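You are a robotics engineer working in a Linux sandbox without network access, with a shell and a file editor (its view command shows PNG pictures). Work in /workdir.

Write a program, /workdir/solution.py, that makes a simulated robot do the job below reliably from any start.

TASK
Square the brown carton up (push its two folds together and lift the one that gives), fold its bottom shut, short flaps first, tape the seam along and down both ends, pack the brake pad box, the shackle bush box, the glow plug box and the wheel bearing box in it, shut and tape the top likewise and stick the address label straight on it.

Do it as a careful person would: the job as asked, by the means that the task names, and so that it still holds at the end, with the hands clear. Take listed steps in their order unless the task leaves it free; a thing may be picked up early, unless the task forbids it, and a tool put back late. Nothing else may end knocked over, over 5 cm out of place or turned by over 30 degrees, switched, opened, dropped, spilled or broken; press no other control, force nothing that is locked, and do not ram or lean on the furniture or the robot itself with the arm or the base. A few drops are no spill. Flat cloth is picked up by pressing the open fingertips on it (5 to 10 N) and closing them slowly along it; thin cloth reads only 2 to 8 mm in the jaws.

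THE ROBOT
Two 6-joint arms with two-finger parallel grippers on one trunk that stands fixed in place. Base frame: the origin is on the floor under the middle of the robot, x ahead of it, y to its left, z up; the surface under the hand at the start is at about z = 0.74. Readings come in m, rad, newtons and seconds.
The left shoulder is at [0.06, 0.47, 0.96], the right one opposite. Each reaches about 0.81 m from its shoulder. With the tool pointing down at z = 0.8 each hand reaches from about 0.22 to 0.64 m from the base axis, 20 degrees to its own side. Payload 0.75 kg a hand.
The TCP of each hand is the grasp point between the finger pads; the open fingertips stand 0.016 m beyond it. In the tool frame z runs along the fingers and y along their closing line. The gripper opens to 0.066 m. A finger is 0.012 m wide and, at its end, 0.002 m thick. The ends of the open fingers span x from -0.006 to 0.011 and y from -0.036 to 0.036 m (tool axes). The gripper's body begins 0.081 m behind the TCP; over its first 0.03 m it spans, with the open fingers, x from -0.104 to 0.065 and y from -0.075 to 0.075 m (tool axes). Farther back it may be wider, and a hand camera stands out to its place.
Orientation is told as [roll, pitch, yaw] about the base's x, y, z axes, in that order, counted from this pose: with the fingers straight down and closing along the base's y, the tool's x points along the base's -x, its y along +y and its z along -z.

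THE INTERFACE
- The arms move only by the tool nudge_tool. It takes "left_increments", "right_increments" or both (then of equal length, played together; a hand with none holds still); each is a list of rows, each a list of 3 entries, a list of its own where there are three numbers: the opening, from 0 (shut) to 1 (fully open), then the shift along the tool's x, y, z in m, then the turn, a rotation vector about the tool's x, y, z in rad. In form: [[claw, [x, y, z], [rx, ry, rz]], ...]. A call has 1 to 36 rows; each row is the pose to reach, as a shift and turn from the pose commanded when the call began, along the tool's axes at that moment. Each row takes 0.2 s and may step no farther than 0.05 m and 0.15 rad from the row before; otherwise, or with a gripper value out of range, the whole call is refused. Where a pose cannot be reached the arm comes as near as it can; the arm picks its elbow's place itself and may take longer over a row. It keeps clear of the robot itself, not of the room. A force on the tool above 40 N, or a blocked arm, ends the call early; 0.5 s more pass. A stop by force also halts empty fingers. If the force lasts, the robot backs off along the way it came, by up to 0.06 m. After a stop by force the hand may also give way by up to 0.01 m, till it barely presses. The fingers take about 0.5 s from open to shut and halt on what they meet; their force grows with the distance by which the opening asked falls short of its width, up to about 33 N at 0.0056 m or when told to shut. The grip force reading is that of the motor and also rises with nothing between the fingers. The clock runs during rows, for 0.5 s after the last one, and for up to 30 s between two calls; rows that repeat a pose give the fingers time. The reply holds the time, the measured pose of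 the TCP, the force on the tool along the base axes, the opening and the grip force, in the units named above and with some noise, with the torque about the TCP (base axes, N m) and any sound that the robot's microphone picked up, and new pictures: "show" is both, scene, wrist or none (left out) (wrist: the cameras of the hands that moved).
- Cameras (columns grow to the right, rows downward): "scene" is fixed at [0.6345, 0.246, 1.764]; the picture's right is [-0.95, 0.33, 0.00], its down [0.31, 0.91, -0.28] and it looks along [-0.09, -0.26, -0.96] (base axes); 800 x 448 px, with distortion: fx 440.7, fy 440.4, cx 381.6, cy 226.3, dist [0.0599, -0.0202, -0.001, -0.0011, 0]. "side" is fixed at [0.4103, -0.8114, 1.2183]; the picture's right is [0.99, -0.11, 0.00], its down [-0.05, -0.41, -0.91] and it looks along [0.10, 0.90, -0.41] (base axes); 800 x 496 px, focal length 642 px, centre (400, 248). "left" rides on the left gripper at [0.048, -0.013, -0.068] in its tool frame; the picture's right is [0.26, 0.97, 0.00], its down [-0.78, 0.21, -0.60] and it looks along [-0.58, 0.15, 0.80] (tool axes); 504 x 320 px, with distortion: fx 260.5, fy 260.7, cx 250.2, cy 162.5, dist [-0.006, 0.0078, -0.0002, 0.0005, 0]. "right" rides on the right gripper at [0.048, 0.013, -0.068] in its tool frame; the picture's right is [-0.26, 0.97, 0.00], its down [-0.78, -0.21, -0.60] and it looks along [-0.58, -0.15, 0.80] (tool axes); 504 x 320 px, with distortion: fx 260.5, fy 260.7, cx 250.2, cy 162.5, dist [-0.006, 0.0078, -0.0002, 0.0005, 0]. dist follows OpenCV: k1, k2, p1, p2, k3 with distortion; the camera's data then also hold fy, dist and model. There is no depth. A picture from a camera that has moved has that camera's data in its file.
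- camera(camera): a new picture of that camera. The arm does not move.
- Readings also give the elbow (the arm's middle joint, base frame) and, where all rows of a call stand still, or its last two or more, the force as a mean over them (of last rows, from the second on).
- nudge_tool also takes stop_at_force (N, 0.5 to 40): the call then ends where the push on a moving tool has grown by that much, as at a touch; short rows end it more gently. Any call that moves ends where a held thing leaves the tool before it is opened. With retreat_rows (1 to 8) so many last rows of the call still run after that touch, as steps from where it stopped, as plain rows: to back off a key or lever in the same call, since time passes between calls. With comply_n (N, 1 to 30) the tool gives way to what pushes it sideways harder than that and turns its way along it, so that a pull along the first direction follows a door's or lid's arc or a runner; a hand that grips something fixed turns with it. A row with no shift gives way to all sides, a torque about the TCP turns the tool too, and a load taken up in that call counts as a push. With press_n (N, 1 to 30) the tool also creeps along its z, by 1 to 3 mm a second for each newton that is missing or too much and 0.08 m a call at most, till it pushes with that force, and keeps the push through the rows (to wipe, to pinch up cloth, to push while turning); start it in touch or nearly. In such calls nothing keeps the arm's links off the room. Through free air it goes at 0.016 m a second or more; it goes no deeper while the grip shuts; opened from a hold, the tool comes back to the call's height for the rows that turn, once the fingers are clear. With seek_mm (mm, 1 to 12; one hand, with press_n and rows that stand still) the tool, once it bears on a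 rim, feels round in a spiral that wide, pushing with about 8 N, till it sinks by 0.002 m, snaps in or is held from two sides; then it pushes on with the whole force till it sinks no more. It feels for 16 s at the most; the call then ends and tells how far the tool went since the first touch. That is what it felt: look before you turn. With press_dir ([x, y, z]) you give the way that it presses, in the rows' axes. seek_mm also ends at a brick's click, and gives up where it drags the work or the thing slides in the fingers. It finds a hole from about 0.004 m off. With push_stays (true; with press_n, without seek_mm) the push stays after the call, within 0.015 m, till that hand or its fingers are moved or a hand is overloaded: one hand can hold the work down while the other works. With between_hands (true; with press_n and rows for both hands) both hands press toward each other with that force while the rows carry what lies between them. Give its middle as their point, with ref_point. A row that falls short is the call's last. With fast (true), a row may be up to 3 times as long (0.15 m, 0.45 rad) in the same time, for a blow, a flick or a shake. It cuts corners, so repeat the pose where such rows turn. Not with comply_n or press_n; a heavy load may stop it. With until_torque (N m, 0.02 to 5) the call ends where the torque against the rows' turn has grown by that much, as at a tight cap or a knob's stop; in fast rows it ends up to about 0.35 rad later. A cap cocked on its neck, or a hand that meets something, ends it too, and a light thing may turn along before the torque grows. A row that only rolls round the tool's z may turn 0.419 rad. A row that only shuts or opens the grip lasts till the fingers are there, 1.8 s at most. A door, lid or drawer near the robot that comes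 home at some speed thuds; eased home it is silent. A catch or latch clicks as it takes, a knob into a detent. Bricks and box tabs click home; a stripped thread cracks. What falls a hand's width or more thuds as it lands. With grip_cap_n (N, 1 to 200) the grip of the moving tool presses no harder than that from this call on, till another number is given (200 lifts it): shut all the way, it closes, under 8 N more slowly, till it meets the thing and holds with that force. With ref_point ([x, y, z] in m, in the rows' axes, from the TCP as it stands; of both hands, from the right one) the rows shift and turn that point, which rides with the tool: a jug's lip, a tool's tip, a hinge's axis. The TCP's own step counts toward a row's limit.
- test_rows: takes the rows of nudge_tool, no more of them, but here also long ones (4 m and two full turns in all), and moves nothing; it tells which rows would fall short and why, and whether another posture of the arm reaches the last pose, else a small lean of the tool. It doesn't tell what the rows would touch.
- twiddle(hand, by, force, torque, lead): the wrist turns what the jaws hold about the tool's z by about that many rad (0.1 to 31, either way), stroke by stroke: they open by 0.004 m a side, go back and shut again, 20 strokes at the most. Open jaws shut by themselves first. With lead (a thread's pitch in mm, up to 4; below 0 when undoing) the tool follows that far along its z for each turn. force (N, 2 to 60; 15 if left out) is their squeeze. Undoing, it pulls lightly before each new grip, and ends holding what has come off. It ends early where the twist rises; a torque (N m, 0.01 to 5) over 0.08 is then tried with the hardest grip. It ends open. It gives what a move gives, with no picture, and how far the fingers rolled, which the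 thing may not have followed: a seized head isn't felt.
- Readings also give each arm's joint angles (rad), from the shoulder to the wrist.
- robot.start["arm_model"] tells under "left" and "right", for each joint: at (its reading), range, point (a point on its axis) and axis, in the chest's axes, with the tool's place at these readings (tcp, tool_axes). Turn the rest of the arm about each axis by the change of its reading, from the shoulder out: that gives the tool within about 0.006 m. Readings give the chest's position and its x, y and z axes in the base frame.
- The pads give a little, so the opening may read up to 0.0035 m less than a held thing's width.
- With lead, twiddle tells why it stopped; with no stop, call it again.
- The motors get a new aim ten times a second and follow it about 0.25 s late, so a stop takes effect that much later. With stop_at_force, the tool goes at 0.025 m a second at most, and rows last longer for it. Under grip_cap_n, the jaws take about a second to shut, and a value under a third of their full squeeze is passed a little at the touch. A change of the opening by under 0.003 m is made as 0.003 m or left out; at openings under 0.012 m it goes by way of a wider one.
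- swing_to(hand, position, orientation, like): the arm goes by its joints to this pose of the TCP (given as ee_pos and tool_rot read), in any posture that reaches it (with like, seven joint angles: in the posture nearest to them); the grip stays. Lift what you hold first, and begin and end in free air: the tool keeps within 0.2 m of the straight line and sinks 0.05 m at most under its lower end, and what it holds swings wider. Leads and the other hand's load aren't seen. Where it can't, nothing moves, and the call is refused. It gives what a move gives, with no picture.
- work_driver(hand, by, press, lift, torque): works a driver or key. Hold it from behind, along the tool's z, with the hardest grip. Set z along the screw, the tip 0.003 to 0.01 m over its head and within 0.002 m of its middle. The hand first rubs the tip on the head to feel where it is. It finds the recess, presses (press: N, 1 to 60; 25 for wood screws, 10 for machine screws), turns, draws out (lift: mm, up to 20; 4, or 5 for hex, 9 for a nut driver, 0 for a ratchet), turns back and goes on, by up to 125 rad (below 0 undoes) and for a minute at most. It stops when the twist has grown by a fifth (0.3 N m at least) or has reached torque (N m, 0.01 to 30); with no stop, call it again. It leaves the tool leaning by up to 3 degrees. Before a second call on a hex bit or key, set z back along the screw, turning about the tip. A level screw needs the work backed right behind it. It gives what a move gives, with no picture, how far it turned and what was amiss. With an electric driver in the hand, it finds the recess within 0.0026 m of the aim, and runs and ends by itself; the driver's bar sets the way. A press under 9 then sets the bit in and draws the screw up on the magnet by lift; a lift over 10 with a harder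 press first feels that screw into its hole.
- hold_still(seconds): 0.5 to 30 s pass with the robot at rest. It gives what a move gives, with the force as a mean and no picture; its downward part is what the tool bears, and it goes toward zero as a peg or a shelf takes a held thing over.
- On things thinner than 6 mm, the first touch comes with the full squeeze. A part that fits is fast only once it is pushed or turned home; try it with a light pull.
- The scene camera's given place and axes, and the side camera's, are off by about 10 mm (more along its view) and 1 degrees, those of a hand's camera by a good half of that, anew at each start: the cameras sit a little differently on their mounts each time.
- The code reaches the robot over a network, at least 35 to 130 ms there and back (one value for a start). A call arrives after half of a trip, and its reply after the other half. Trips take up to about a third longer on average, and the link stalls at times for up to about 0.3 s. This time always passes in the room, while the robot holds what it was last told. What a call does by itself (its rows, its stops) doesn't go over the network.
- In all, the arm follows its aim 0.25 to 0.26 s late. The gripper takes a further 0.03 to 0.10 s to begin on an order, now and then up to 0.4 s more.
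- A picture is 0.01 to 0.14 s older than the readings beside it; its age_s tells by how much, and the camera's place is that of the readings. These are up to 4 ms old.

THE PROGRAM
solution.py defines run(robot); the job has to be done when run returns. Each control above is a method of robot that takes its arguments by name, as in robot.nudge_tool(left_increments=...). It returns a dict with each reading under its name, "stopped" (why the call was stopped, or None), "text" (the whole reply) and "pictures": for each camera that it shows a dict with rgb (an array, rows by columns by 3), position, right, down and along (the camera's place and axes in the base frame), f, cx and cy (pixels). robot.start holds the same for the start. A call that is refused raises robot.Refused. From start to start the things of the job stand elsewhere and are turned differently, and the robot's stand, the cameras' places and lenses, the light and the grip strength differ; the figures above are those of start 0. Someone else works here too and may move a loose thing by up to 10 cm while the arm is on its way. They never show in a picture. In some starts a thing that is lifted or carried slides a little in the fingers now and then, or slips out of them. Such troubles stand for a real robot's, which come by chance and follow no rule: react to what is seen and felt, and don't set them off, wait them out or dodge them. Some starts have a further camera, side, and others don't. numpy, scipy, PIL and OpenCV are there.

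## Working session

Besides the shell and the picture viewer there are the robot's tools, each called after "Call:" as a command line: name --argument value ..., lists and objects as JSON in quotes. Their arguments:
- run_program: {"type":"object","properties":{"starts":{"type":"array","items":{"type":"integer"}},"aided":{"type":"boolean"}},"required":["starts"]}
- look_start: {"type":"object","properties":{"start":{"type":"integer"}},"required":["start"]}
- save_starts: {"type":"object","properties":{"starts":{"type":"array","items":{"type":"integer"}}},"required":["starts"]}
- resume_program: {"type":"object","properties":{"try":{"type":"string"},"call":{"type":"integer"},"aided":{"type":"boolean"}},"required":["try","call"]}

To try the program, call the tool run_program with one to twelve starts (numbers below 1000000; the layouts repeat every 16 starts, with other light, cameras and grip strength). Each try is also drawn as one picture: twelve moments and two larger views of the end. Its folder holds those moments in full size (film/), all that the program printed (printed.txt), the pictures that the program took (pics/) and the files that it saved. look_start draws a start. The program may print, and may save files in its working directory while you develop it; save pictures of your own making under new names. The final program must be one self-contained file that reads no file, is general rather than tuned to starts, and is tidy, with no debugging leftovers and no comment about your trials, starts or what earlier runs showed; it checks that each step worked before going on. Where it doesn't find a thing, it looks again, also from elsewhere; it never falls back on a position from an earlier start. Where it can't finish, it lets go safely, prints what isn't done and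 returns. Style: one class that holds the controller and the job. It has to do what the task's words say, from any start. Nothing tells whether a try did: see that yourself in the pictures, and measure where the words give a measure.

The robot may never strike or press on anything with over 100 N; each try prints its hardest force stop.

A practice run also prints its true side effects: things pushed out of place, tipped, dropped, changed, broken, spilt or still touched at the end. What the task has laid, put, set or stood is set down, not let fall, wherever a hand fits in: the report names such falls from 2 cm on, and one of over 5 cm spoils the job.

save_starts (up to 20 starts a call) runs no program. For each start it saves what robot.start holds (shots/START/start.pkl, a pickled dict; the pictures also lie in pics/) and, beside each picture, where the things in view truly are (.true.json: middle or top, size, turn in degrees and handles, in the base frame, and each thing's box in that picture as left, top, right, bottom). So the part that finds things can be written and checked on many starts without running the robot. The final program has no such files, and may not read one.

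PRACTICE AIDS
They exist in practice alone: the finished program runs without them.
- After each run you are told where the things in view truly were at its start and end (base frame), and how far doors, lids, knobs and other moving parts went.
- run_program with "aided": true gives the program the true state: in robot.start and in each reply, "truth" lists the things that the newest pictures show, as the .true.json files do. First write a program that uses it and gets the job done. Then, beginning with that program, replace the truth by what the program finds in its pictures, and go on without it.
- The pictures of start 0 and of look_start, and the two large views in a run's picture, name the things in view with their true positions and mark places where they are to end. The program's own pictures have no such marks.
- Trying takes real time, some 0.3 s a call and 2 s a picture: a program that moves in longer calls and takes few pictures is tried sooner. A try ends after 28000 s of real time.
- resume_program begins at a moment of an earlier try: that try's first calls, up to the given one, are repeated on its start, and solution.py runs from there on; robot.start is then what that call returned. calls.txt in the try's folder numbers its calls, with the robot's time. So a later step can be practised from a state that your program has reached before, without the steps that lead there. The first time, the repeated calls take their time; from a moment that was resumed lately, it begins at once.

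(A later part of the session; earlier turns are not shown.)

```bash
cd /workdir; ls; ls src dev; wc -l src/*.py; cat dev/build.sh; cat solution.py
```

```text
dev
pics
runs
shots
solution.py
src
start0
v
dev:
__pycache__
base0.py
build.sh
cal.py
core.py
crop.py
design.py
devjob.py
dry.py
dry2.py
fitarm.py
fric.py
job.py
lay.py
mont.py
ortho.py
plot.py
rect.py
sfm.py
show.sh
steps.py
sub.py
t.py
top.py

src:
00_head.py
10_math.py
15_shapes.py
20_calib.py
40_control.py
60_square.py
62_flaps.py
64_tape.py
66_flip.py
70_pack.py
80_label.py
90_job.py
   62 src/00_head.py
  150 src/10_math.py
   56 src/15_shapes.py
   96 src/20_calib.py
  203 src/40_control.py
   76 src/60_square.py
   75 src/62_flaps.py
   98 src/64_tape.py
   77 src/66_flip.py
   96 src/70_pack.py
   57 src/80_label.py
   95 src/90_job.py
 1141 total
#!/bin/bash
cat /workdir/src/[0-9]*.py > /workdir/dev/job.py
import sys; sys.path.insert(0,'/workdir/dev')
from devjob import *
def run(robot):
    j=Dev(robot); j.restore('082',42); j.quiet=True; V=[]
    T=np.array([0.42,-0.30,0.96])
    for cam,g in ((-X,1),(-Y,1),(-Y,0)):
        j.begin({'right':[goal(T,tool(slant(Y,15),cam),g)]}); j.grip('right',g); V+=j.look('side')
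    j.record('hand',V)
```

```bash
cd /workdir; cat src/00_head.py src/10_math.py src/15_shapes.py src/20_calib.py
```

```text
"""Squares a flat carton up, tapes its bottom, packs four boxes in it, tapes its top and labels it."""
from contextlib import suppress
from itertools import islice, product
from types import SimpleNamespace

import cv2
import numpy as np
from scipy.sparse import coo_matrix
from scipy.sparse.csgraph import connected_components
from scipy.spatial.transform import Rotation

X, Y, Z = np.eye(3)
ZERO = np.zeros(3)
rad = np.radians

# ---- The robot
HANDS = ("left", "right")
CAMERAS = ("left", "right", "scene", "side")
SIDE = {"left": 1, "right": -1}
DOWN = np.diag([-1.0, 1.0, -1.0])
LINK_TO_TOOL = np.array([[0.0, 0, 1], [0, 1, 0], [-1, 0, 0]])
SHOULDER = {h: np.array([0.06, 0.47 * SIDE[h], 0.96]) for h in HANDS}
JOINT_SIGN = {"left": np.array([-1.0, 1, 1, -1, 1, -1]), "right": np.ones(6)}
JOINT_LOW = np.array([-3.054, -1.815, 0.035, -3.054, -1.833, -3.054])
JOINT_HIGH = np.array([3.054, 1.222, 3.107, 3.054, 2.199, 3.054])
UPPER_ARM, FOREARM, HAND_LENGTH = np.array([0.06, 0, 0.3]), 0.3, 0.1997
OPENING = 0.066
TIP = np.array([0.00475, 0, 0.016])  # middle of the fingers' ends, tool axes
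NAIL = np.array([0.0095, 0, 0.016])  # their edge on the camera's side
# How the soft joints yield: to the links' weight, to their own friction, and to a load.
LINK_WEIGHT = 9.81 * np.array([0.9, 0.6, 0.9])
SAG = np.array([0, 2.1, 2.3, 15, 8, 0]) * 1e-3
FRICTION = np.array([4.3, 2.5, 9.0, 4, 3.3, 7]) * 1e-3
LOAD_FRICTION = np.array([0, 1.2, 0.1, 0, 0, 0]) * 1e-3
STIFFNESS = np.array([75.0, 250, 220, 50, 110, 15])
# Joint poses that show the table from many sides while they exercise every joint.
SURVEY = {
    "left": [[0.3, 0.6, 1.0, 0.4, 1.9, -1.9], [-0.1, -0.2, 1.7, 0.5, 1.1, -1.9], [0.4, 0.4, 1.2, 0.0, 1.6, -0.8],
             [1.0, 0.0, 2.0, -0.6, 0.8, -0.8], [1.4, -0.4, 2.1, -0.7, 1.5, -0.7], [-0.6, -0.3, 2.3, 0.8, 1.8, 0.5],
             [0.4, 0.2, 1.9, 1.1, 1.0, 0.4], [0.7, 0.4, 0.9, 0.0, 1.5, 1.0], [0.5, 0.5, 1.2, 0.3, 1.7, 1.2],
             [0.4, 0.0, 1.7, 0.9, 0.9, 1.4]],
    "right": [[0.8, -0.1, 2.0, 0.9, 0.5, 1.9], [0.5, 0.4, 1.3, 0.6, 0.9, 1.9], [1.0, -0.1, 1.8, 0.0, 1.2, 1.0],
              [1.3, -0.2, 1.9, -0.4, 1.1, 1.0], [0.9, 0.5, 1.2, -0.8, 1.3, 0.7], [0.5, 0.7, 0.7, 0.6, 1.9, -0.2],
              [-0.4, -0.4, 2.3, 1.0, 1.5, 0.4], [0.6, 0.4, 1.1, -0.2, 1.5, -1.6], [0.4, -0.7, 2.3, 0.0, 0.5, -1.1],
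              [0.2, -0.1, 1.7, 0.0, 1.6, 0.2]],
}
# Expected errors of a camera: six joint offsets, the shift and the turn of its mount.
WRIST_PRIOR = [0.02, 0.01, 0.01, 0.04, 0.04, 0.04] + [0.006] * 6
FIXED_PRIOR = [1.0] * 6 + [0.012] * 3 + [0.02] * 3

# ---- The things
TABLE = 0.74
LONG, SHORT, HEIGHT, FLAP = 0.223, 0.153, 0.101, 0.075  # the carton, between the middles of its walls
FLOOR, RIM = 0.748, 0.845  # of the upright carton
BOXES = {"brake pad box": (0.1, 0.052, 0.038), "shackle bush box": (0.08, 0.044, 0.04),
         "glow plug box": (0.1, 0.036, 0.024), "wheel bearing box": (0.056, 0.056, 0.022)}
LABEL, FEEDER = (0.114, 0.076), (0.118, 0.12, 0.075)
# The boxes go in a heap in the middle, clear of the short flaps' swing: how far along, and how high over the floor.
SLOTS = {"brake pad box": (-0.027, 0), "shackle bush box": (0.031, 0),
         "glow plug box": (0.002, 0.04), "wheel bearing box": (0.002, 0.064)}
SPOT, SKEW = np.array([0.385, -0.135, TABLE]), rad(-15)  # where and how turned both hands reach all of the carton


# ---- Geometry

def unit(v):
    return np.asarray(v, float) / np.linalg.norm(v)


def spin(vector):
    return Rotation.from_rotvec(vector).as_matrix()


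def rotvec(R):
    return Rotation.from_matrix(R).as_rotvec()


def rot_x(a):
    return np.array([[1, 0, 0], [0, np.cos(a), -np.sin(a)], [0, np.sin(a), np.cos(a)]])


def rot_y(a):
    return np.array([[np.cos(a), 0, np.sin(a)], [0, 1, 0], [-np.sin(a), 0, np.cos(a)]])


def rot_z(a):
    return np.array([[np.cos(a), -np.sin(a), 0], [np.sin(a), np.cos(a), 0], [0, 0, 1]])


def wrap(angle, period=np.pi):
    return (angle + period / 2) % period - period / 2


def at_height(point, z):
    return np.array([point[0], point[1], z])


def slant(direction, degrees):
    """The upright tipped toward a level direction."""
    return Z * np.cos(rad(degrees)) + np.asarray(direction) * np.sin(rad(degrees))


def tool(back, camera):
    """Tool axes from the way back along the fingers and the side that the hand's camera is on."""
    z = -unit(back)
    x = unit(camera - z * (camera @ z))
    return np.column_stack([x, np.cross(z, x), z])


def goal(point, R, grip=None, force=ZERO, by=ZERO):
    """A waypoint that brings the tool's point `by` to `point`, pushing with `force`."""
    return SimpleNamespace(p=np.asarray(point, float) - R @ by, R=R, grip=grip, force=np.asarray(force, float))


def shifted(w, shift, grip=None, force=ZERO):
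    return goal(w.p + shift, w.R, w.grip if grip is None else grip, force)


def blend(a, b, t):
    return goal(a.p + (b.p - a.p) * t, spin(rotvec(b.R @ a.R.T) * t) @ a.R, b.grip, a.force + (b.force - a.force) * t)


def steps(a, b, step, turn):
    """How many rows it takes from waypoint a to waypoint b."""
    spans = (np.linalg.norm(b.p - a.p) / step, np.linalg.norm(rotvec(b.R @ a.R.T)) / turn,
             np.linalg.norm(b.force - a.force) / 4)
    return max(1, int(np.ceil(max(spans) - 1e-6)))


# ---- The arms' kinematics

def chain(hand, q):
    """Elbow, wrist, TCP and tool axes at these joint angles."""
    a = q * JOINT_SIGN[hand]
    R = rot_z(a[0]) @ rot_y(a[1])
    elbow = SHOULDER[hand] + R @ UPPER_ARM
    R = R @ rot_y(a[2] - np.pi / 2)
    wrist = elbow + FOREARM * R[:, 0]
    R = R @ rot_x(a[3]) @ rot_y(a[4]) @ rot_x(a[5]) @ LINK_TO_TOOL
    return elbow, wrist, wrist + HAND_LENGTH * R[:, 2], R


def forward(hand, q):
    return chain(hand, q)[2:]


def postures(hand, p, R):
    """The joint angles that give this pose, for both bends of the wrist; none if it is too far."""
    w = p - HAND_LENGTH * R[:, 2] - SHOULDER[hand]
    reach, upper, crank = np.linalg.norm(w), np.linalg.norm(UPPER_ARM), np.arctan2(UPPER_ARM[0], UPPER_ARM[2])
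    if not 0.05 < reach < upper + FOREARM - 1e-4:
        return []
    a0 = np.arctan2(w[1], w[0])
    a1 = np.arccos(w[2] / reach) - np.arccos((upper ** 2 + reach ** 2 - FOREARM ** 2) / (2 * upper * reach)) - crank
    a2 = np.pi - np.arccos((upper ** 2 + FOREARM ** 2 - reach ** 2) / (2 * upper * FOREARM)) + crank
    M = (rot_z(a0) @ rot_y(a1 + a2 - np.pi / 2)).T @ R @ LINK_TO_TOOL.T
    return [JOINT_SIGN[hand] * [a0, a1, a2, np.arctan2(s * M[1, 0], -s * M[2, 0]),
                                s * np.arccos(np.clip(M[0, 0], -1, 1)), np.arctan2(s * M[0, 1], s * M[0, 2])]
            for s in (1, -1)]


def nearest_posture(hand, p, R, near):
    return min(postures(hand, p, R), key=lambda q: np.abs(q - near).sum(), default=None)


def ease(q):
    """How far a posture is from the joints' limits and from a stretched elbow (rad)."""
    return min((q - JOINT_LOW).min(), (JOINT_HIGH - q).min(), q[2] - 0.4)


def best_posture(hand, way, offsets):
    """The posture to begin a way in, and the least ease that it leaves along the way."""
    dense = [blend(a, b, t) for a, b in zip(way, way[1:]) for t in np.linspace(0, 1, steps(a, b, 0.03, 0.12) + 1)[1:]]
    best = None, -9
    for first in postures(hand, way[0].p, way[0].R):
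        q, least = first, min(ease(first - offsets), 0.3 + 0.01 * np.sign(first[4]))
        for w in dense:
            last, q = q, nearest_posture(hand, w.p, w.R, q)
            if q is None:
                return None, -9
            least = min(least, ease(q - offsets), 0.9 - np.abs(q - last).max())
        if least > best[1]:
            best = first, least
    return best


def within_reach(hand, w, by=TIP):
    """The waypoint, leaning about the tool's point `by` toward the shoulder as far as the reach demands."""
    point = w.p + w.R @ by
    axis = unit(np.cross(-w.R[:, 2], SHOULDER[hand] - point))
    for angle in rad(np.arange(0, 46, 2)):
        leaning = goal(point, spin(angle * axis) @ w.R, w.grip, w.force, by)
        if max(map(ease, postures(hand, leaning.p, leaning.R)), default=0) > 0.1:
            return leaning
    return w


def yielding(hand, q, direction, force, moment):
    """How far the command has to lead the joints for them to stand at q, having come from `direction`."""
    def state(angles):
        elbow, wrist, p, R = chain(hand, angles)
        return LINK_WEIGHT @ [elbow[2], wrist[2], wrist[2] + 0.07 * R[2, 2]], p, R

    energy, p, R = state(q)
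    weight, load = np.zeros(6), np.zeros(6)
    for j in range(6):
        e, pj, Rj = state(q + 1e-5 * np.eye(6)[j])
        D = Rj @ R.T
        weight[j] = (e - energy) / 1e-5
        load[j] = (force @ (pj - p) + moment @ [D[2, 1], D[0, 2], D[1, 0]]) / 1e-5
    return SAG * weight + direction * (FRICTION + LOAD_FRICTION * np.abs(weight)) + load / STIFFNESS


# ---- Shapes

def block(centre, axes, size):
    return SimpleNamespace(centre=np.asarray(centre, float), axes=axes, size=np.asarray(size, float))


def grid(*spans):
    """Points that fill a box, each span given as (from, to, count)."""
    return np.stack(np.meshgrid(*[np.linspace(*span) for span in spans]), -1).reshape(-1, 3)


def hand_points(width):
    """Points on the fingers and the body of a hand whose jaws stand `width` apart, in tool axes."""
    fingers = [[x, side * y, TIP[2] - depth]
               for side in (1, -1) for depth in (0, 0.007, 0.014, 0.022, 0.03, 0.04, 0.05, 0.065, 0.08)
               for x in (-0.4 * depth, 0, NAIL[0] + 0.12 * depth) for y in (width / 2, width / 2 + 0.002 + 0.42 * depth)]
    return np.vstack([fingers, grid((-0.027, 0.027, 3), (-0.078, 0.078, 9), (-0.102, -0.078, 2)),
                      grid((0.04, 0.066, 2), (-0.022, 0.022, 3), (-0.095, -0.068, 2)),
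                      grid((-0.122, -0.04, 5), (-0.022, 0.022, 3), (-0.14, -0.088, 4)),
                      grid((-0.035, 0.035, 3), (-0.035, 0.035, 3), (-0.23, -0.12, 7))])


def clearance(points, blocks):
    """The least distance of points from blocks; below zero where they are inside."""
    least = 1.0
    for b in blocks:
        out = np.abs((points - b.centre) @ b.axes) - b.size / 2
        least = min(least, (np.linalg.norm(np.maximum(out, 0), axis=1) + np.minimum(out.max(1), 0)).min())
    return least


def hand_clearance(way, blocks):
    """How far a hand keeps from blocks along a way, with the openings that the way gives."""
    poses = [blend(a, b, t) for a, b in zip(way, way[1:]) for t in np.linspace(0, 1, steps(a, b, 0.02, 0.2) + 1)]
    return clearance(np.vstack([w.p + hand_points(OPENING * w.grip) @ w.R.T for w in poses]), blocks)


def footprint(centre, yaw, length, width):
    """Points low over the table that fill an oblong."""
    points = grid((-length / 2, length / 2, 15), (-width / 2, width / 2, 15), (0.01, 0.01, 1))
    return at_height(centre, TABLE) + points @ rot_z(yaw).T


def gun_blocks(gun):
    axes, foot = rot_z(gun.yaw), at_height(gun.centre, TABLE)
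    return [block(foot + axes @ middle, axes, size) for middle, size in (
        ([0.004, 0, 0], [0.128, 0.024, 0.09]), ([0.126, 0.026, 0], [0.1, 0.106, 0.12]), ([0.16, -0.025, 0], [0.18, 0.045, 0.12]))]


def open_carton_blocks(carton):
    """The room that the upright carton takes with its long flaps spread."""
    axes = rot_z(carton.yaw)
    flaps = [block(at_height(carton.centre, RIM) + side * SHORT / 2 * axes[:, 1] + FLAP / 2 * slant(side * axes[:, 1], 60),
                   axes @ rot_x(-side * rad(60)), [LONG, 0.02, FLAP]) for side in (1, -1)]
    return flaps + [block(at_height(carton.centre, TABLE + 0.09), axes, [LONG + 0.006, SHORT + 0.006, 0.18])]

# ---- Calibration from pictures

def camera_pose(view, errors):
    """Where a camera truly was, given the errors of its arm's joints and of its mount."""
    if view.name not in HANDS:
        return view.position + errors[6:9], spin(errors[9:]) @ view.axes
    p, R = forward(view.name, view.joints + errors[:6])
    return p + R @ (view.mount[0] + errors[6:9]), R @ spin(errors[9:]) @ view.mount[1]


def rays(points, axes):
    d = np.c_[points, np.ones(len(points))] @ np.swapaxes(axes, -1, -2)
    return d / np.linalg.norm(d, axis=1, keepdims=True)


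def features(view, mask):
    grey = cv2.createCLAHE(2, (4, 4)).apply(cv2.cvtColor(view.rgb, cv2.COLOR_RGB2GRAY))
    keys, words = cv2.SIFT_create(1500, 4, 0.02, enable_precise_upscale=True).detectAndCompute(grey, mask)
    if len(keys) < 2:
        return np.zeros((2, 2)), np.zeros((2, 128), np.float32)
    points = cv2.undistortPoints(np.array([k.pt for k in keys])[:, None], view.K, view.dist)[:, 0]
    return points, np.sqrt(words / np.maximum(words.sum(1, keepdims=True), 1))


def match(one, other, seen, known):
    """Index pairs of the features that two views share."""
    likeness = seen[1] @ known[1].T
    a, b = np.arange(len(likeness)), likeness.argmax(1)
    best, good = likeness[a, b], likeness.argmax(0)[b] == a
    likeness[a, b] = 0
    good &= 1 - best < 0.64 * (1 - likeness.max(1))
    skew = np.cross(rays(seen[0], one.axes), rays(known[0][b], other.axes)) @ unit(one.position - other.position)
    pairs = np.c_[a, b][good & (np.abs(skew) < 0.2)]
    if len(pairs) >= 12:
        _, kept = cv2.findEssentialMat(seen[0][pairs[:, 0]], known[0][pairs[:, 1]], np.eye(3), cv2.RANSAC, 0.999, 0.005)
        if kept is not None and kept.sum() >= 12:
            return pairs[kept[:, 0] > 0]
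    return pairs[:0]


def tracks(views, masks):
    """Sightings (view, landmark, image point) of the landmarks that three or more views share."""
    found = [features(v, masks.get(v.name)) for v in views]
    first = np.cumsum([0] + [len(f[0]) for f in found])
    links = np.vstack([match(views[i], views[j], found[i], found[j]) + first[[i, j]]
                       for i in range(len(views)) for j in range(i)])
    graph = coo_matrix((np.ones(len(links)), links.T), shape=(first[-1], first[-1]))
    mark = connected_components(graph, directed=False)[1]
    view = np.repeat(np.arange(len(views)), np.diff(first))
    count = np.bincount(mark)
    keep = ((count >= 3) & (count == np.bincount(np.unique(np.c_[mark, view], axis=0)[:, 0])))[mark]
    return view[keep], np.unique(mark[keep], return_inverse=True)[1], np.vstack([f[0] for f in found])[keep]


def adjust(views, view, mark, seen):
    """Bundle adjustment: the errors of every camera, and what is left of each sighting's miss (px)."""
    def per_mark(values):
        total = np.zeros((mark.max() + 1,) + values.shape[1:])
        np.add.at(total, mark, values)
        return total

    slots = [CAMERAS.index(v.name) for v in views]
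    prior = np.array(2 * WRIST_PRIOR + 2 * FIXED_PRIOR) ** -2
    focal = np.array([v.K[0, 0] for v in views])[view]
    errors = np.zeros((4, 12))
    ray = np.vstack([rays(seen[view == i], v.axes) for i, v in enumerate(views)])
    across = np.eye(3) - ray[:, :, None] * ray[:, None]
    origin = np.array([v.position for v in views])[view, :, None]
    marks = np.linalg.solve(per_mark(across) + 1e-6 * np.eye(3), per_mark(across @ origin))[..., 0]
    for slack in np.repeat([30, 15, 8, 4, 2, 1, 1, 1], 3):
        P, R = map(np.array, zip(*[camera_pose(v, errors[k]) for v, k in zip(views, slots)]))
        effect = np.zeros((len(views), 6, 48))
        for i, (v, k) in enumerate(zip(views, slots)):
            for j in range(12):
                p, axes = camera_pose(v, errors[k] + 1e-5 * np.eye(12)[j])
                effect[i, :, 12 * k + j] = np.r_[p - P[i], rotvec(axes @ R[i].T)] / 1e-5
        offset = marks[mark] - P[view]
        local = np.einsum("nji,nj->ni", R[view], offset)
        depth = np.maximum(local[:, 2:], 0.05)
        miss = (local[:, :2] / depth - seen) * focal[:, None]
        size = np.linalg.norm(miss, axis=1)
        weight = 2 * (local[:, 2] > 0.05) / np.hypot(1, size / slack)
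        slope = np.concatenate([np.tile(np.eye(2), (len(view), 1, 1)), -(local[:, :2] / depth)[..., None]], 2)
        by_mark = slope @ R[view].transpose(0, 2, 1) * (weight * focal / depth[:, 0])[:, None, None]
        by_error = np.concatenate([-by_mark, np.cross(by_mark, offset[:, None])], 2) @ effect[view]
        miss, back = (miss * weight[:, None])[..., None], by_mark.transpose(0, 2, 1)
        inverse = np.linalg.inv(per_mark(back @ by_mark) + 100 * np.eye(3))
        mixed, pull = per_mark(back @ by_error), per_mark(back @ miss)
        J, W = by_error.reshape(-1, 48), mixed.reshape(-1, 48)
        change = np.linalg.solve(J.T @ J + np.diag(prior) - W.T @ (inverse @ mixed).reshape(-1, 48),
                                 W.T @ (inverse @ pull).ravel() - J.T @ miss.ravel() - prior * errors.ravel())
        errors += change.reshape(4, 12)
        marks -= (inverse @ (pull + (mixed @ change)[..., None]))[..., 0]
    return dict(zip(CAMERAS, errors)), size
```

```bash
cd /workdir; cat src/40_control.py src/60_square.py src/62_flaps.py
```

```text
class CartonJob:
    """The controller of both arms and the job that they do. A step that fails raises RuntimeError."""

    def __init__(self, robot):
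        self.robot = robot
        self.reply = robot.start
        self.cameras = [name for name in CAMERAS if name in robot.start["pictures"]]
        self.errors = {name: np.zeros(12) for name in CAMERAS}
        self.posture = {h: self.joints(h) for h in HANDS}
        self.aim = {h: goal(*self.pose(h), grip=1.0) for h in HANDS}
        self.command = dict(self.aim)
        self.direction = {h: np.zeros(6) for h in HANDS}
        self.load = {h: None for h in HANDS}
        self.adrift = set()  # hands whose commanded pose is known only roughly
        self.heard = ""

    # ---- Readings

    def call(self, name, **arguments):
        reply = getattr(self.robot, name)(**arguments)
        self.reply = {**self.reply, **reply}
        self.heard += " ".join(line for line in reply["text"].split("\n") if "heard" in line)
        return reply

    def read_pose(self, hand):
        turn = Rotation.from_euler("xyz", self.reply[hand + "_tool_rot"]).as_matrix()
        return np.array(self.reply[hand + "_ee_pos"]), turn @ DOWN

    def joints(self, hand):
        """The joint angles as they are read."""
        coarse = np.delete(self.reply[hand + "_joint angles"], 2)
        fine = nearest_posture(hand, *self.read_pose(hand), coarse)
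        return fine if fine is not None and np.abs(fine - coarse).max() < 0.01 else coarse

    def pose(self, hand):
        """Where the tool truly is."""
        return forward(hand, self.joints(hand) + self.errors[hand][:6])

    def where(self, hand, point=TIP):
        p, R = self.pose(hand)
        return p + R @ point

    def opening(self, hand):
        return self.reply[hand + "_opening"]

    # ---- Motion

    def lead(self, hand, q, force, grip):
        """The pose to command so that the arm truly stands at q and pushes with `force`."""
        self.direction[hand] = np.clip(self.direction[hand] + (q - self.posture[hand]) / 0.003, -1, 1)
        self.posture[hand] = q
        moment, load = ZERO, self.load[hand]
        if load:
            R = forward(hand, q)[1]
            moment = np.cross(R @ load.point, force) + np.cross(R @ load.middle, load.weight * Z)
            force = force + load.weight * Z
        lead = yielding(hand, q, self.direction[hand], force, moment)
        return goal(*forward(hand, q - self.errors[hand][:6] + lead), grip)

    def swing(self, hand, q):
        """Goes to a posture by the joints, which also makes the commanded pose known again."""
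        grip = self.aim[hand].grip
        command = self.lead(hand, q, ZERO, grip)
        self.call("swing_to", hand=hand, position=command.p.tolist(), like=np.insert(q, 2, 0).tolist(),
                  orientation=Rotation.from_matrix(command.R @ DOWN).as_euler("xyz").tolist())
        self.command[hand], self.aim[hand] = command, goal(*forward(hand, q), grip)
        self.adrift.discard(hand)

    def recover(self, hand, known):
        """Takes up the place where a stop has left the arm; `known` if that is the commanded pose now."""
        q = self.joints(hand) + self.errors[hand][:6]
        grip = self.command[hand].grip
        self.posture[hand], self.direction[hand] = q, np.zeros(6)
        self.aim[hand], self.command[hand] = goal(*self.pose(hand), grip), goal(*self.read_pose(hand), grip)
        self.adrift.add(hand)
        if not known:
            with suppress(self.robot.Refused):
                self.swing(hand, q)

    def play(self, commands, hold, **options):
        """Sends commanded poses, the same number for each hand, in as few calls as may be."""
        rows, last = [], {h: self.command[h] for h in commands}
        for poses in zip(*commands.values()):
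            target = dict(zip(commands, poses))
            count = max(steps(last[h], target[h], 0.049, 0.148) for h in target)
            rows += [{h: blend(last[h], target[h], (i + 1) / count) for h in target} for i in range(count)]
            last = target
        rows += [last] * hold
        while rows:
            count = 1
            while count < min(36, len(rows)) and all(
                    np.linalg.norm(rotvec(self.command[h].R.T @ w.R)) < 2.9 for h, w in rows[count].items()):
                count += 1
            for h in commands:
                base = self.command[h]
                options[h + "_increments"] = [[float(row[h].grip), (base.R.T @ (row[h].p - base.p)).tolist(),
                                               rotvec(base.R.T @ row[h].R).tolist()] for row in rows[:count]]
            reply = self.call("nudge_tool", **options)
            self.command.update(rows[count - 1])
            if reply["stopped"] or "out of reach" in reply["text"]:
                for h in commands:
                    self.recover(h, "measured one" in reply["text"])
                raise RuntimeError("a move ended early: " + str(reply["stopped"] or "out of reach"))
            rows = rows[count:]

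    def move(self, ways, step=0.03, turn=0.12, hold=0, **options):
        """Moves hands in step along straight lines through their waypoints."""
        aim, posture, path = dict(self.aim), dict(self.posture), {h: [] for h in ways}
        for points in zip(*ways.values()):
            count = max(steps(aim[h], w, step, turn) for h, w in zip(ways, points))
            for h, w in zip(ways, points):
                w = shifted(w, ZERO, aim[h].grip if w.grip is None else w.grip, w.force)
                for i in range(count):
                    on = blend(aim[h], w, (i + 1) / count)
                    posture[h] = nearest_posture(h, on.p, on.R, posture[h])
                    if posture[h] is None:
                        raise RuntimeError(f"the {h} hand cannot reach {on.p.round(2)}")
                    path[h].append((posture[h], on.force, on.grip))
                aim[h] = w
        self.aim = aim
        self.play({h: [self.lead(h, *row) for row in path[h]] for h in ways}, hold, **options)

    def go(self, hand, *way, **options):
        self.move({hand: way}, **options)

    def grip(self, hand, opening, hold=3, **options):
        self.go(hand, shifted(self.aim[hand], ZERO, opening, self.aim[hand].force), hold=hold, **options)

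    def travel(self, postures_wanted, grips=None, hold=0):
        """Moves hands through free air, straight in their joints."""
        for h, q in postures_wanted.items():
            if h in self.adrift:
                with suppress(self.robot.Refused):
                    self.swing(h, self.posture[h])
            if q[4] * self.posture[h][4] < 0:
                self.swing(h, q)
        start = dict(self.posture)
        count = 1 + int(max(np.abs(q - start[h]).max() for h, q in postures_wanted.items()) / 0.1)
        commands = {}
        for h, q in postures_wanted.items():
            self.aim[h] = goal(*forward(h, q), (grips or {}).get(h, self.aim[h].grip))
            commands[h] = [self.lead(h, on, ZERO, self.aim[h].grip) for on in np.linspace(start[h], q, count + 1)[1:]]
        self.play(commands, hold)

    def plan(self, hand, way):
        return best_posture(hand, way, self.errors[hand][:6])

    def begin(self, ways):
        """Travels to the first waypoints, in postures that serve for the whole ways."""
        firsts = {h: self.plan(h, way) for h, way in ways.items()}
        for h, (_, least) in firsts.items():
            if least < 0:
                raise RuntimeError(f"the {h} hand cannot go the way from {ways[h][0].p.round(2)}")
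        self.travel({h: q for h, (q, _) in firsts.items()}, {h: way[0].grip for h, way in ways.items()})

    def park(self, *hands):
        """Takes hands up beside the work, where their cameras look at it."""
        rest = {h: goal(SPOT + [-0.02, 0.31 * SIDE[h], 0.34], tool(Z, SIDE[h] * Y)) for h in hands or HANDS}
        self.travel({h: postures(h, w.p, w.R)[0] for h, w in rest.items()}, {h: 1.0 for h in rest}, hold=1)

    # ---- Pictures

    def view(self, name, picture):
        U, _, V = np.linalg.svd(np.column_stack([picture["right"], picture["down"], picture["along"]]))
        K = np.array([[picture["f"], 0, picture["cx"]], [0, picture.get("fy", picture["f"]), picture["cy"]], [0, 0, 1]])
        view = SimpleNamespace(name=name, rgb=picture["rgb"], K=K, dist=np.array(picture.get("dist", np.zeros(5))),
                               position=np.array(picture["position"]), axes=U @ V)
        if name in HANDS:
            p, R = self.read_pose(name)
            view.joints, view.mount = self.joints(name), (R.T @ (view.position - p), R.T @ view.axes)
        view.arms = {h: self.joints(h) for h in HANDS}
        view.pose = camera_pose(view, self.errors[name])
        return view

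    def look(self, *names):
        names = [name for name in names or CAMERAS if name in self.cameras]
        return [self.view(name, self.call("camera", camera=name)["pictures"][name]) for name in names]

    def calibrate(self):
        """Looks round the table and works the errors of the joints and cameras out from the pictures."""
        views = [self.view(name, picture) for name, picture in self.robot.start["pictures"].items()]
        for h in HANDS:
            self.swing(h, self.posture[h])
        for left, right in zip(SURVEY["left"], SURVEY["right"]):
            self.travel({"left": np.array(left), "right": np.array(right)}, hold=1)
            views += self.look(*HANDS)
        self.park()
        views += self.look(*HANDS)
        masks = {}
        for h in HANDS:
            fingers = np.percentile([v.rgb.max(2) for v in views if v.name == h], 75, axis=0) < 60
            masks[h] = cv2.erode((~fingers).astype(np.uint8), np.ones((9, 9)))
        self.errors, misses = adjust(views, *tracks(views, masks))
        if np.median(misses) > 1:
            raise RuntimeError("the pictures do not agree with each other")
        for v in views:
            v.pose = camera_pose(v, self.errors[v.name])
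        for h in HANDS:
            self.posture[h] = self.posture[h] + self.errors[h][:6]
            self.aim[h] = goal(*forward(h, self.posture[h]), 1.0)
        return views

    # ---- Squaring up

    def open_flat(self, flat, place):
        """Pushes the two folds together, lifts the right one and bends the carton past square."""
        u = rot_z(flat.yaw) @ Y
        ends = {"left": flat.centre + 0.185 * u, "right": flat.centre - 0.185 * u}

        def nail(hand, point, lean, force=ZERO, u=u):
            return goal(point, tool(slant(SIDE[hand] * u, lean), -SIDE[hand] * u), 0, force, NAIL)

        leans = {"left": 10, "right": -4}
        beside = {h: ends[h] + 0.012 * SIDE[h] * u for h in HANDS}
        ways = {h: [nail(h, beside[h] + 0.12 * Z, leans[h]), nail(h, beside[h] + 0.02 * Z, leans[h])] for h in HANDS}
        self.begin(ways)
        self.move(ways)
        self.move({h: [nail(h, beside[h], leans[h], -5 * Z)] for h in HANDS}, step=0.012, hold=1)
        self.move({h: [nail(h, at_height(ends[h], self.where(h, NAIL)[2]), leans[h], -6 * SIDE[h] * u - down * Z)]
                   for h, down in (("left", 6), ("right", 2))}, step=0.01, hold=1)
        left, right = self.where("left", NAIL), self.where("right", NAIL)
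        pivot = right + 0.15 * u
        span = (left - pivot) @ u
        target = place - 0.11 * Y

        def both(shear, push, left_lean, right_lean, rock=0, moved=0, clear=0):
            along = rot_z(flat.yaw * (1 - moved)) @ Y
            foot = pivot + moved * (at_height(target, pivot[2]) - pivot)
            a = at_height(foot, left[2]) + span * slant(along, 90 - rock)
            b = foot + 0.15 * slant(-along, 90 - shear + rock) - 0.006 * Z - clear * along
            press = np.interp(shear, [50, 70], [6, 0]) * (push > 0)
            return (nail("left", a, left_lean, push * unit(b - a) - press * Z, along),
                    nail("right", b, right_lean, push * unit(a - b), along))

        def do(*stages, step=0.012):
            self.move(dict(zip(HANDS, zip(*[both(*stage) for stage in stages]))), step=step, hold=1)
            self.peek()

        do((12, 10, 10, -4), (12, 21, 10, -4))
        do((12, 21, 10, -2), (12, 21, 10, 0))
        do((12, 21, 10, 2), (12, 21, 10, 4), (12, 15, 10, -2))
        do((22, 8, 10, -3), (30, 5, 10, -3), (40, 3, 12, -3), (50, 2, 15, -3), (58, 2, 20, -3))
        do((70, 2, 22, -2, 6, 0.1), (85, 2, 26, 0, 18, 0.3), (100, 2, 32, 2, 30, 0.6),
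           (115, 2, 38, 5, 40, 0.85), (138, 2, 44, 12, 50, 1))
        self.call("hold_still", seconds=8)
        do((120, 1, 38, 6, 38, 1), (110, 1, 30, 2, 22, 1), (105, 1, 26, 0, 8, 1), (102, 0, 24, 0, 0, 1))
        do((102, 0, 24, 0, 0, 1, 0.055), step=0.008)
        self.move({"left": [shifted(self.aim["left"], 0.015 * Y), shifted(self.aim["left"], 0.04 * Y + 0.20 * Z)],
                   "right": [self.aim["right"], shifted(self.aim["right"], 0.10 * Z - 0.02 * Y)]})

    def stand_up(self, tube, place):
        """Takes the lying carton by its upper bottom flap and stands it on its top flaps."""
        def held(tip, grip=0, lift=0.012, depth=0.008):
            share = min(tip / 85, 1)
            A = rot_z(tube.yaw * (1 - share)) @ rot_y(rad(tip))
            middle = at_height(tube.centre + share * (place - tube.centre),
                               TABLE + lift + (HEIGHT / 2 + FLAP) * np.sin(rad(tip)) + SHORT / 2 * np.cos(rad(tip)))
            R = tool(slant(-X, 82), -Y)
            point = middle + A @ (np.array([-0.10, 0, 0.0755]) - depth * R[:, 2]) + 0.012 * share * X
            return within_reach("right", goal(point, A @ R, grip))

        front = held(0, 1, 0, 0.063)
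        reach = [shifted(front, 0.06 * Z), shifted(front, -0.012 * Z), held(0, 1, 0)]
        carry = [held(tip) for tip in (15, 30, 45, 60, 75)] + [held(90, lift=0.008), held(90, lift=-0.002)]
        self.begin({"right": reach + carry})
        self.go("right", *reach, step=0.02)
        self.grip("right", 0)
        self.peek()
        self.go("right", *carry, step=0.02, turn=0.08, hold=1)
        self.let_go("right", 0.5, 0.05 * Z)

    def let_go(self, hand, opening, away):
        self.grip(hand, opening, hold=2)
        self.go(hand, within_reach(hand, shifted(self.aim[hand], away)))

    def peek(self):
        pass

    # ---- Flaps

    def fold_pair(self, carton, half, height, spread, end, push):
        """Folds the flaps on the left and on the right inward together, each with a shut hand."""
        axes = rot_z(wrap(carton.yaw, np.pi / 2))

        def both(angle, gap=0.0, force=push, radius=0.055):
            poses = []
            for h in HANDS:
                out = SIDE[h] * axes[:, 1]
                R, normal = tool(slant(out, 47), -out), slant(out, 90 - angle)
                point = at_height(carton.centre, height) + half * out + radius * slant(-out, angle)
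                poses.append(goal(point + normal * (0.002 + gap + TIP[0] * abs(normal @ R[:, 0])), R, 0,
                                  -force * normal, TIP))
            return poses

        before = [both(0, spread + 0.04, 0, 0.11), both(0, spread + 0.02, 0, 0.055 - spread / 3)]
        fold = [both(angle) for angle in np.linspace(0, end, 6)]
        self.begin(dict(zip(HANDS, zip(*before, *fold))))
        self.move(dict(zip(HANDS, zip(*before))))
        self.move(dict(zip(HANDS, zip(*fold))), step=0.012, hold=1)
        self.peek()
        self.move(dict(zip(HANDS, zip(both(75, 0, 2), both(55, 0, 1), both(45, 0.04, 0)))), step=0.02)

    def crease(self, hand, hinge, out, camera, lean):
        """Squeezes a half folded flap against the inside of its wall, so that it stays down."""
        def astride(inward, height, grip, lean=0):
            R = tool(slant(out, lean) + 0.3 * camera, camera)
            return within_reach(hand, goal(hinge - inward * out + height * Z - 0.018 * camera, R, grip, by=TIP))

        down = [astride(0.008, 0.10, 1, lean), astride(0.012, 0.02, 1, lean / 2), astride(0.012, -0.032, 1)]
        self.begin({hand: down})
        self.go(hand, *down, step=0.015)
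        for grip in (0.6, 0.3, 0.2):
            with suppress(RuntimeError):  # the yielding flap is taken for a thing that slips out
                self.go(hand, astride(0.033 * grip - 0.003, -0.032, grip), step=0.005, hold=1)
        self.peek()
        self.go(hand, astride(0.025, -0.032, 0.9), astride(0.02, 0.02, 0.9, lean / 2), astride(0.01, 0.10, 0.9, lean))

    def turn_standing(self, carton, yaw, place):
        """Takes the upturned carton by a long flap, and turns and moves it."""
        first, last = (wrap(angle + np.pi / 4) - np.pi / 4 for angle in (carton.yaw, yaw))

        def held(share, lift=0.008, grip=0):
            along = rot_z(first + share * (last - first)) @ X
            middle = carton.centre + share * (place - carton.centre)
            return goal(at_height(middle, 0.974 + lift) + SHORT / 2 * np.cross(along, Z), tool(Z, -along), grip)

        reach = [within_reach("right", held(0, 0.06, 0.7)), held(0, 0, 0.7)]
        carry = [held(share) for share in np.linspace(0, 1, 5)] + [held(1, -0.002)]
        self.begin({"right": reach + carry})
        self.go("right", *reach)
        self.grip("right", 0)
        self.go("right", *carry, step=0.02, turn=0.08, hold=1)
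        self.let_go("right", 0.5, 0.05 * Z)


    def fold_short_top(self, carton, out):
        """Pushes a short top flap over with one finger of the open right hand, then creases it."""
        hinge, camera = at_height(carton.centre, RIM - 0.0055) + LONG / 2 * out, np.cross(Z, out) * np.sign(-out[0])

        def astride(inward, height, grip):
            return goal(hinge - inward * out + height * Z, tool(Z, camera), grip, by=TIP)

        reach = [within_reach("right", astride(-0.055, 0.11, 0.5)), within_reach("right", astride(-0.04, 0.05, 0.5))]
        fold = [within_reach("right", astride(-0.02, 0.045, 0.7)), astride(0.005, 0.03, 1), astride(0.012, 0.01, 1), astride(0.012, -0.032, 1)]
        self.begin({"right": reach + fold})
        self.go("right", *reach)
        self.go("right", *fold, step=0.012)
        self.peek()
        for grip in (0.6, 0.3, 0.2):
            with suppress(RuntimeError):  # the yielding flap is taken for a thing that slips out
                self.go("right", astride(0.033 * grip - 0.003, -0.032, grip), step=0.005, hold=1)
        self.peek()
        self.go("right", astride(0.025, -0.032, 0.9), astride(0.02, 0.02, 0.9), within_reach("right", astride(0.01, 0.10, 0.9)))
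```

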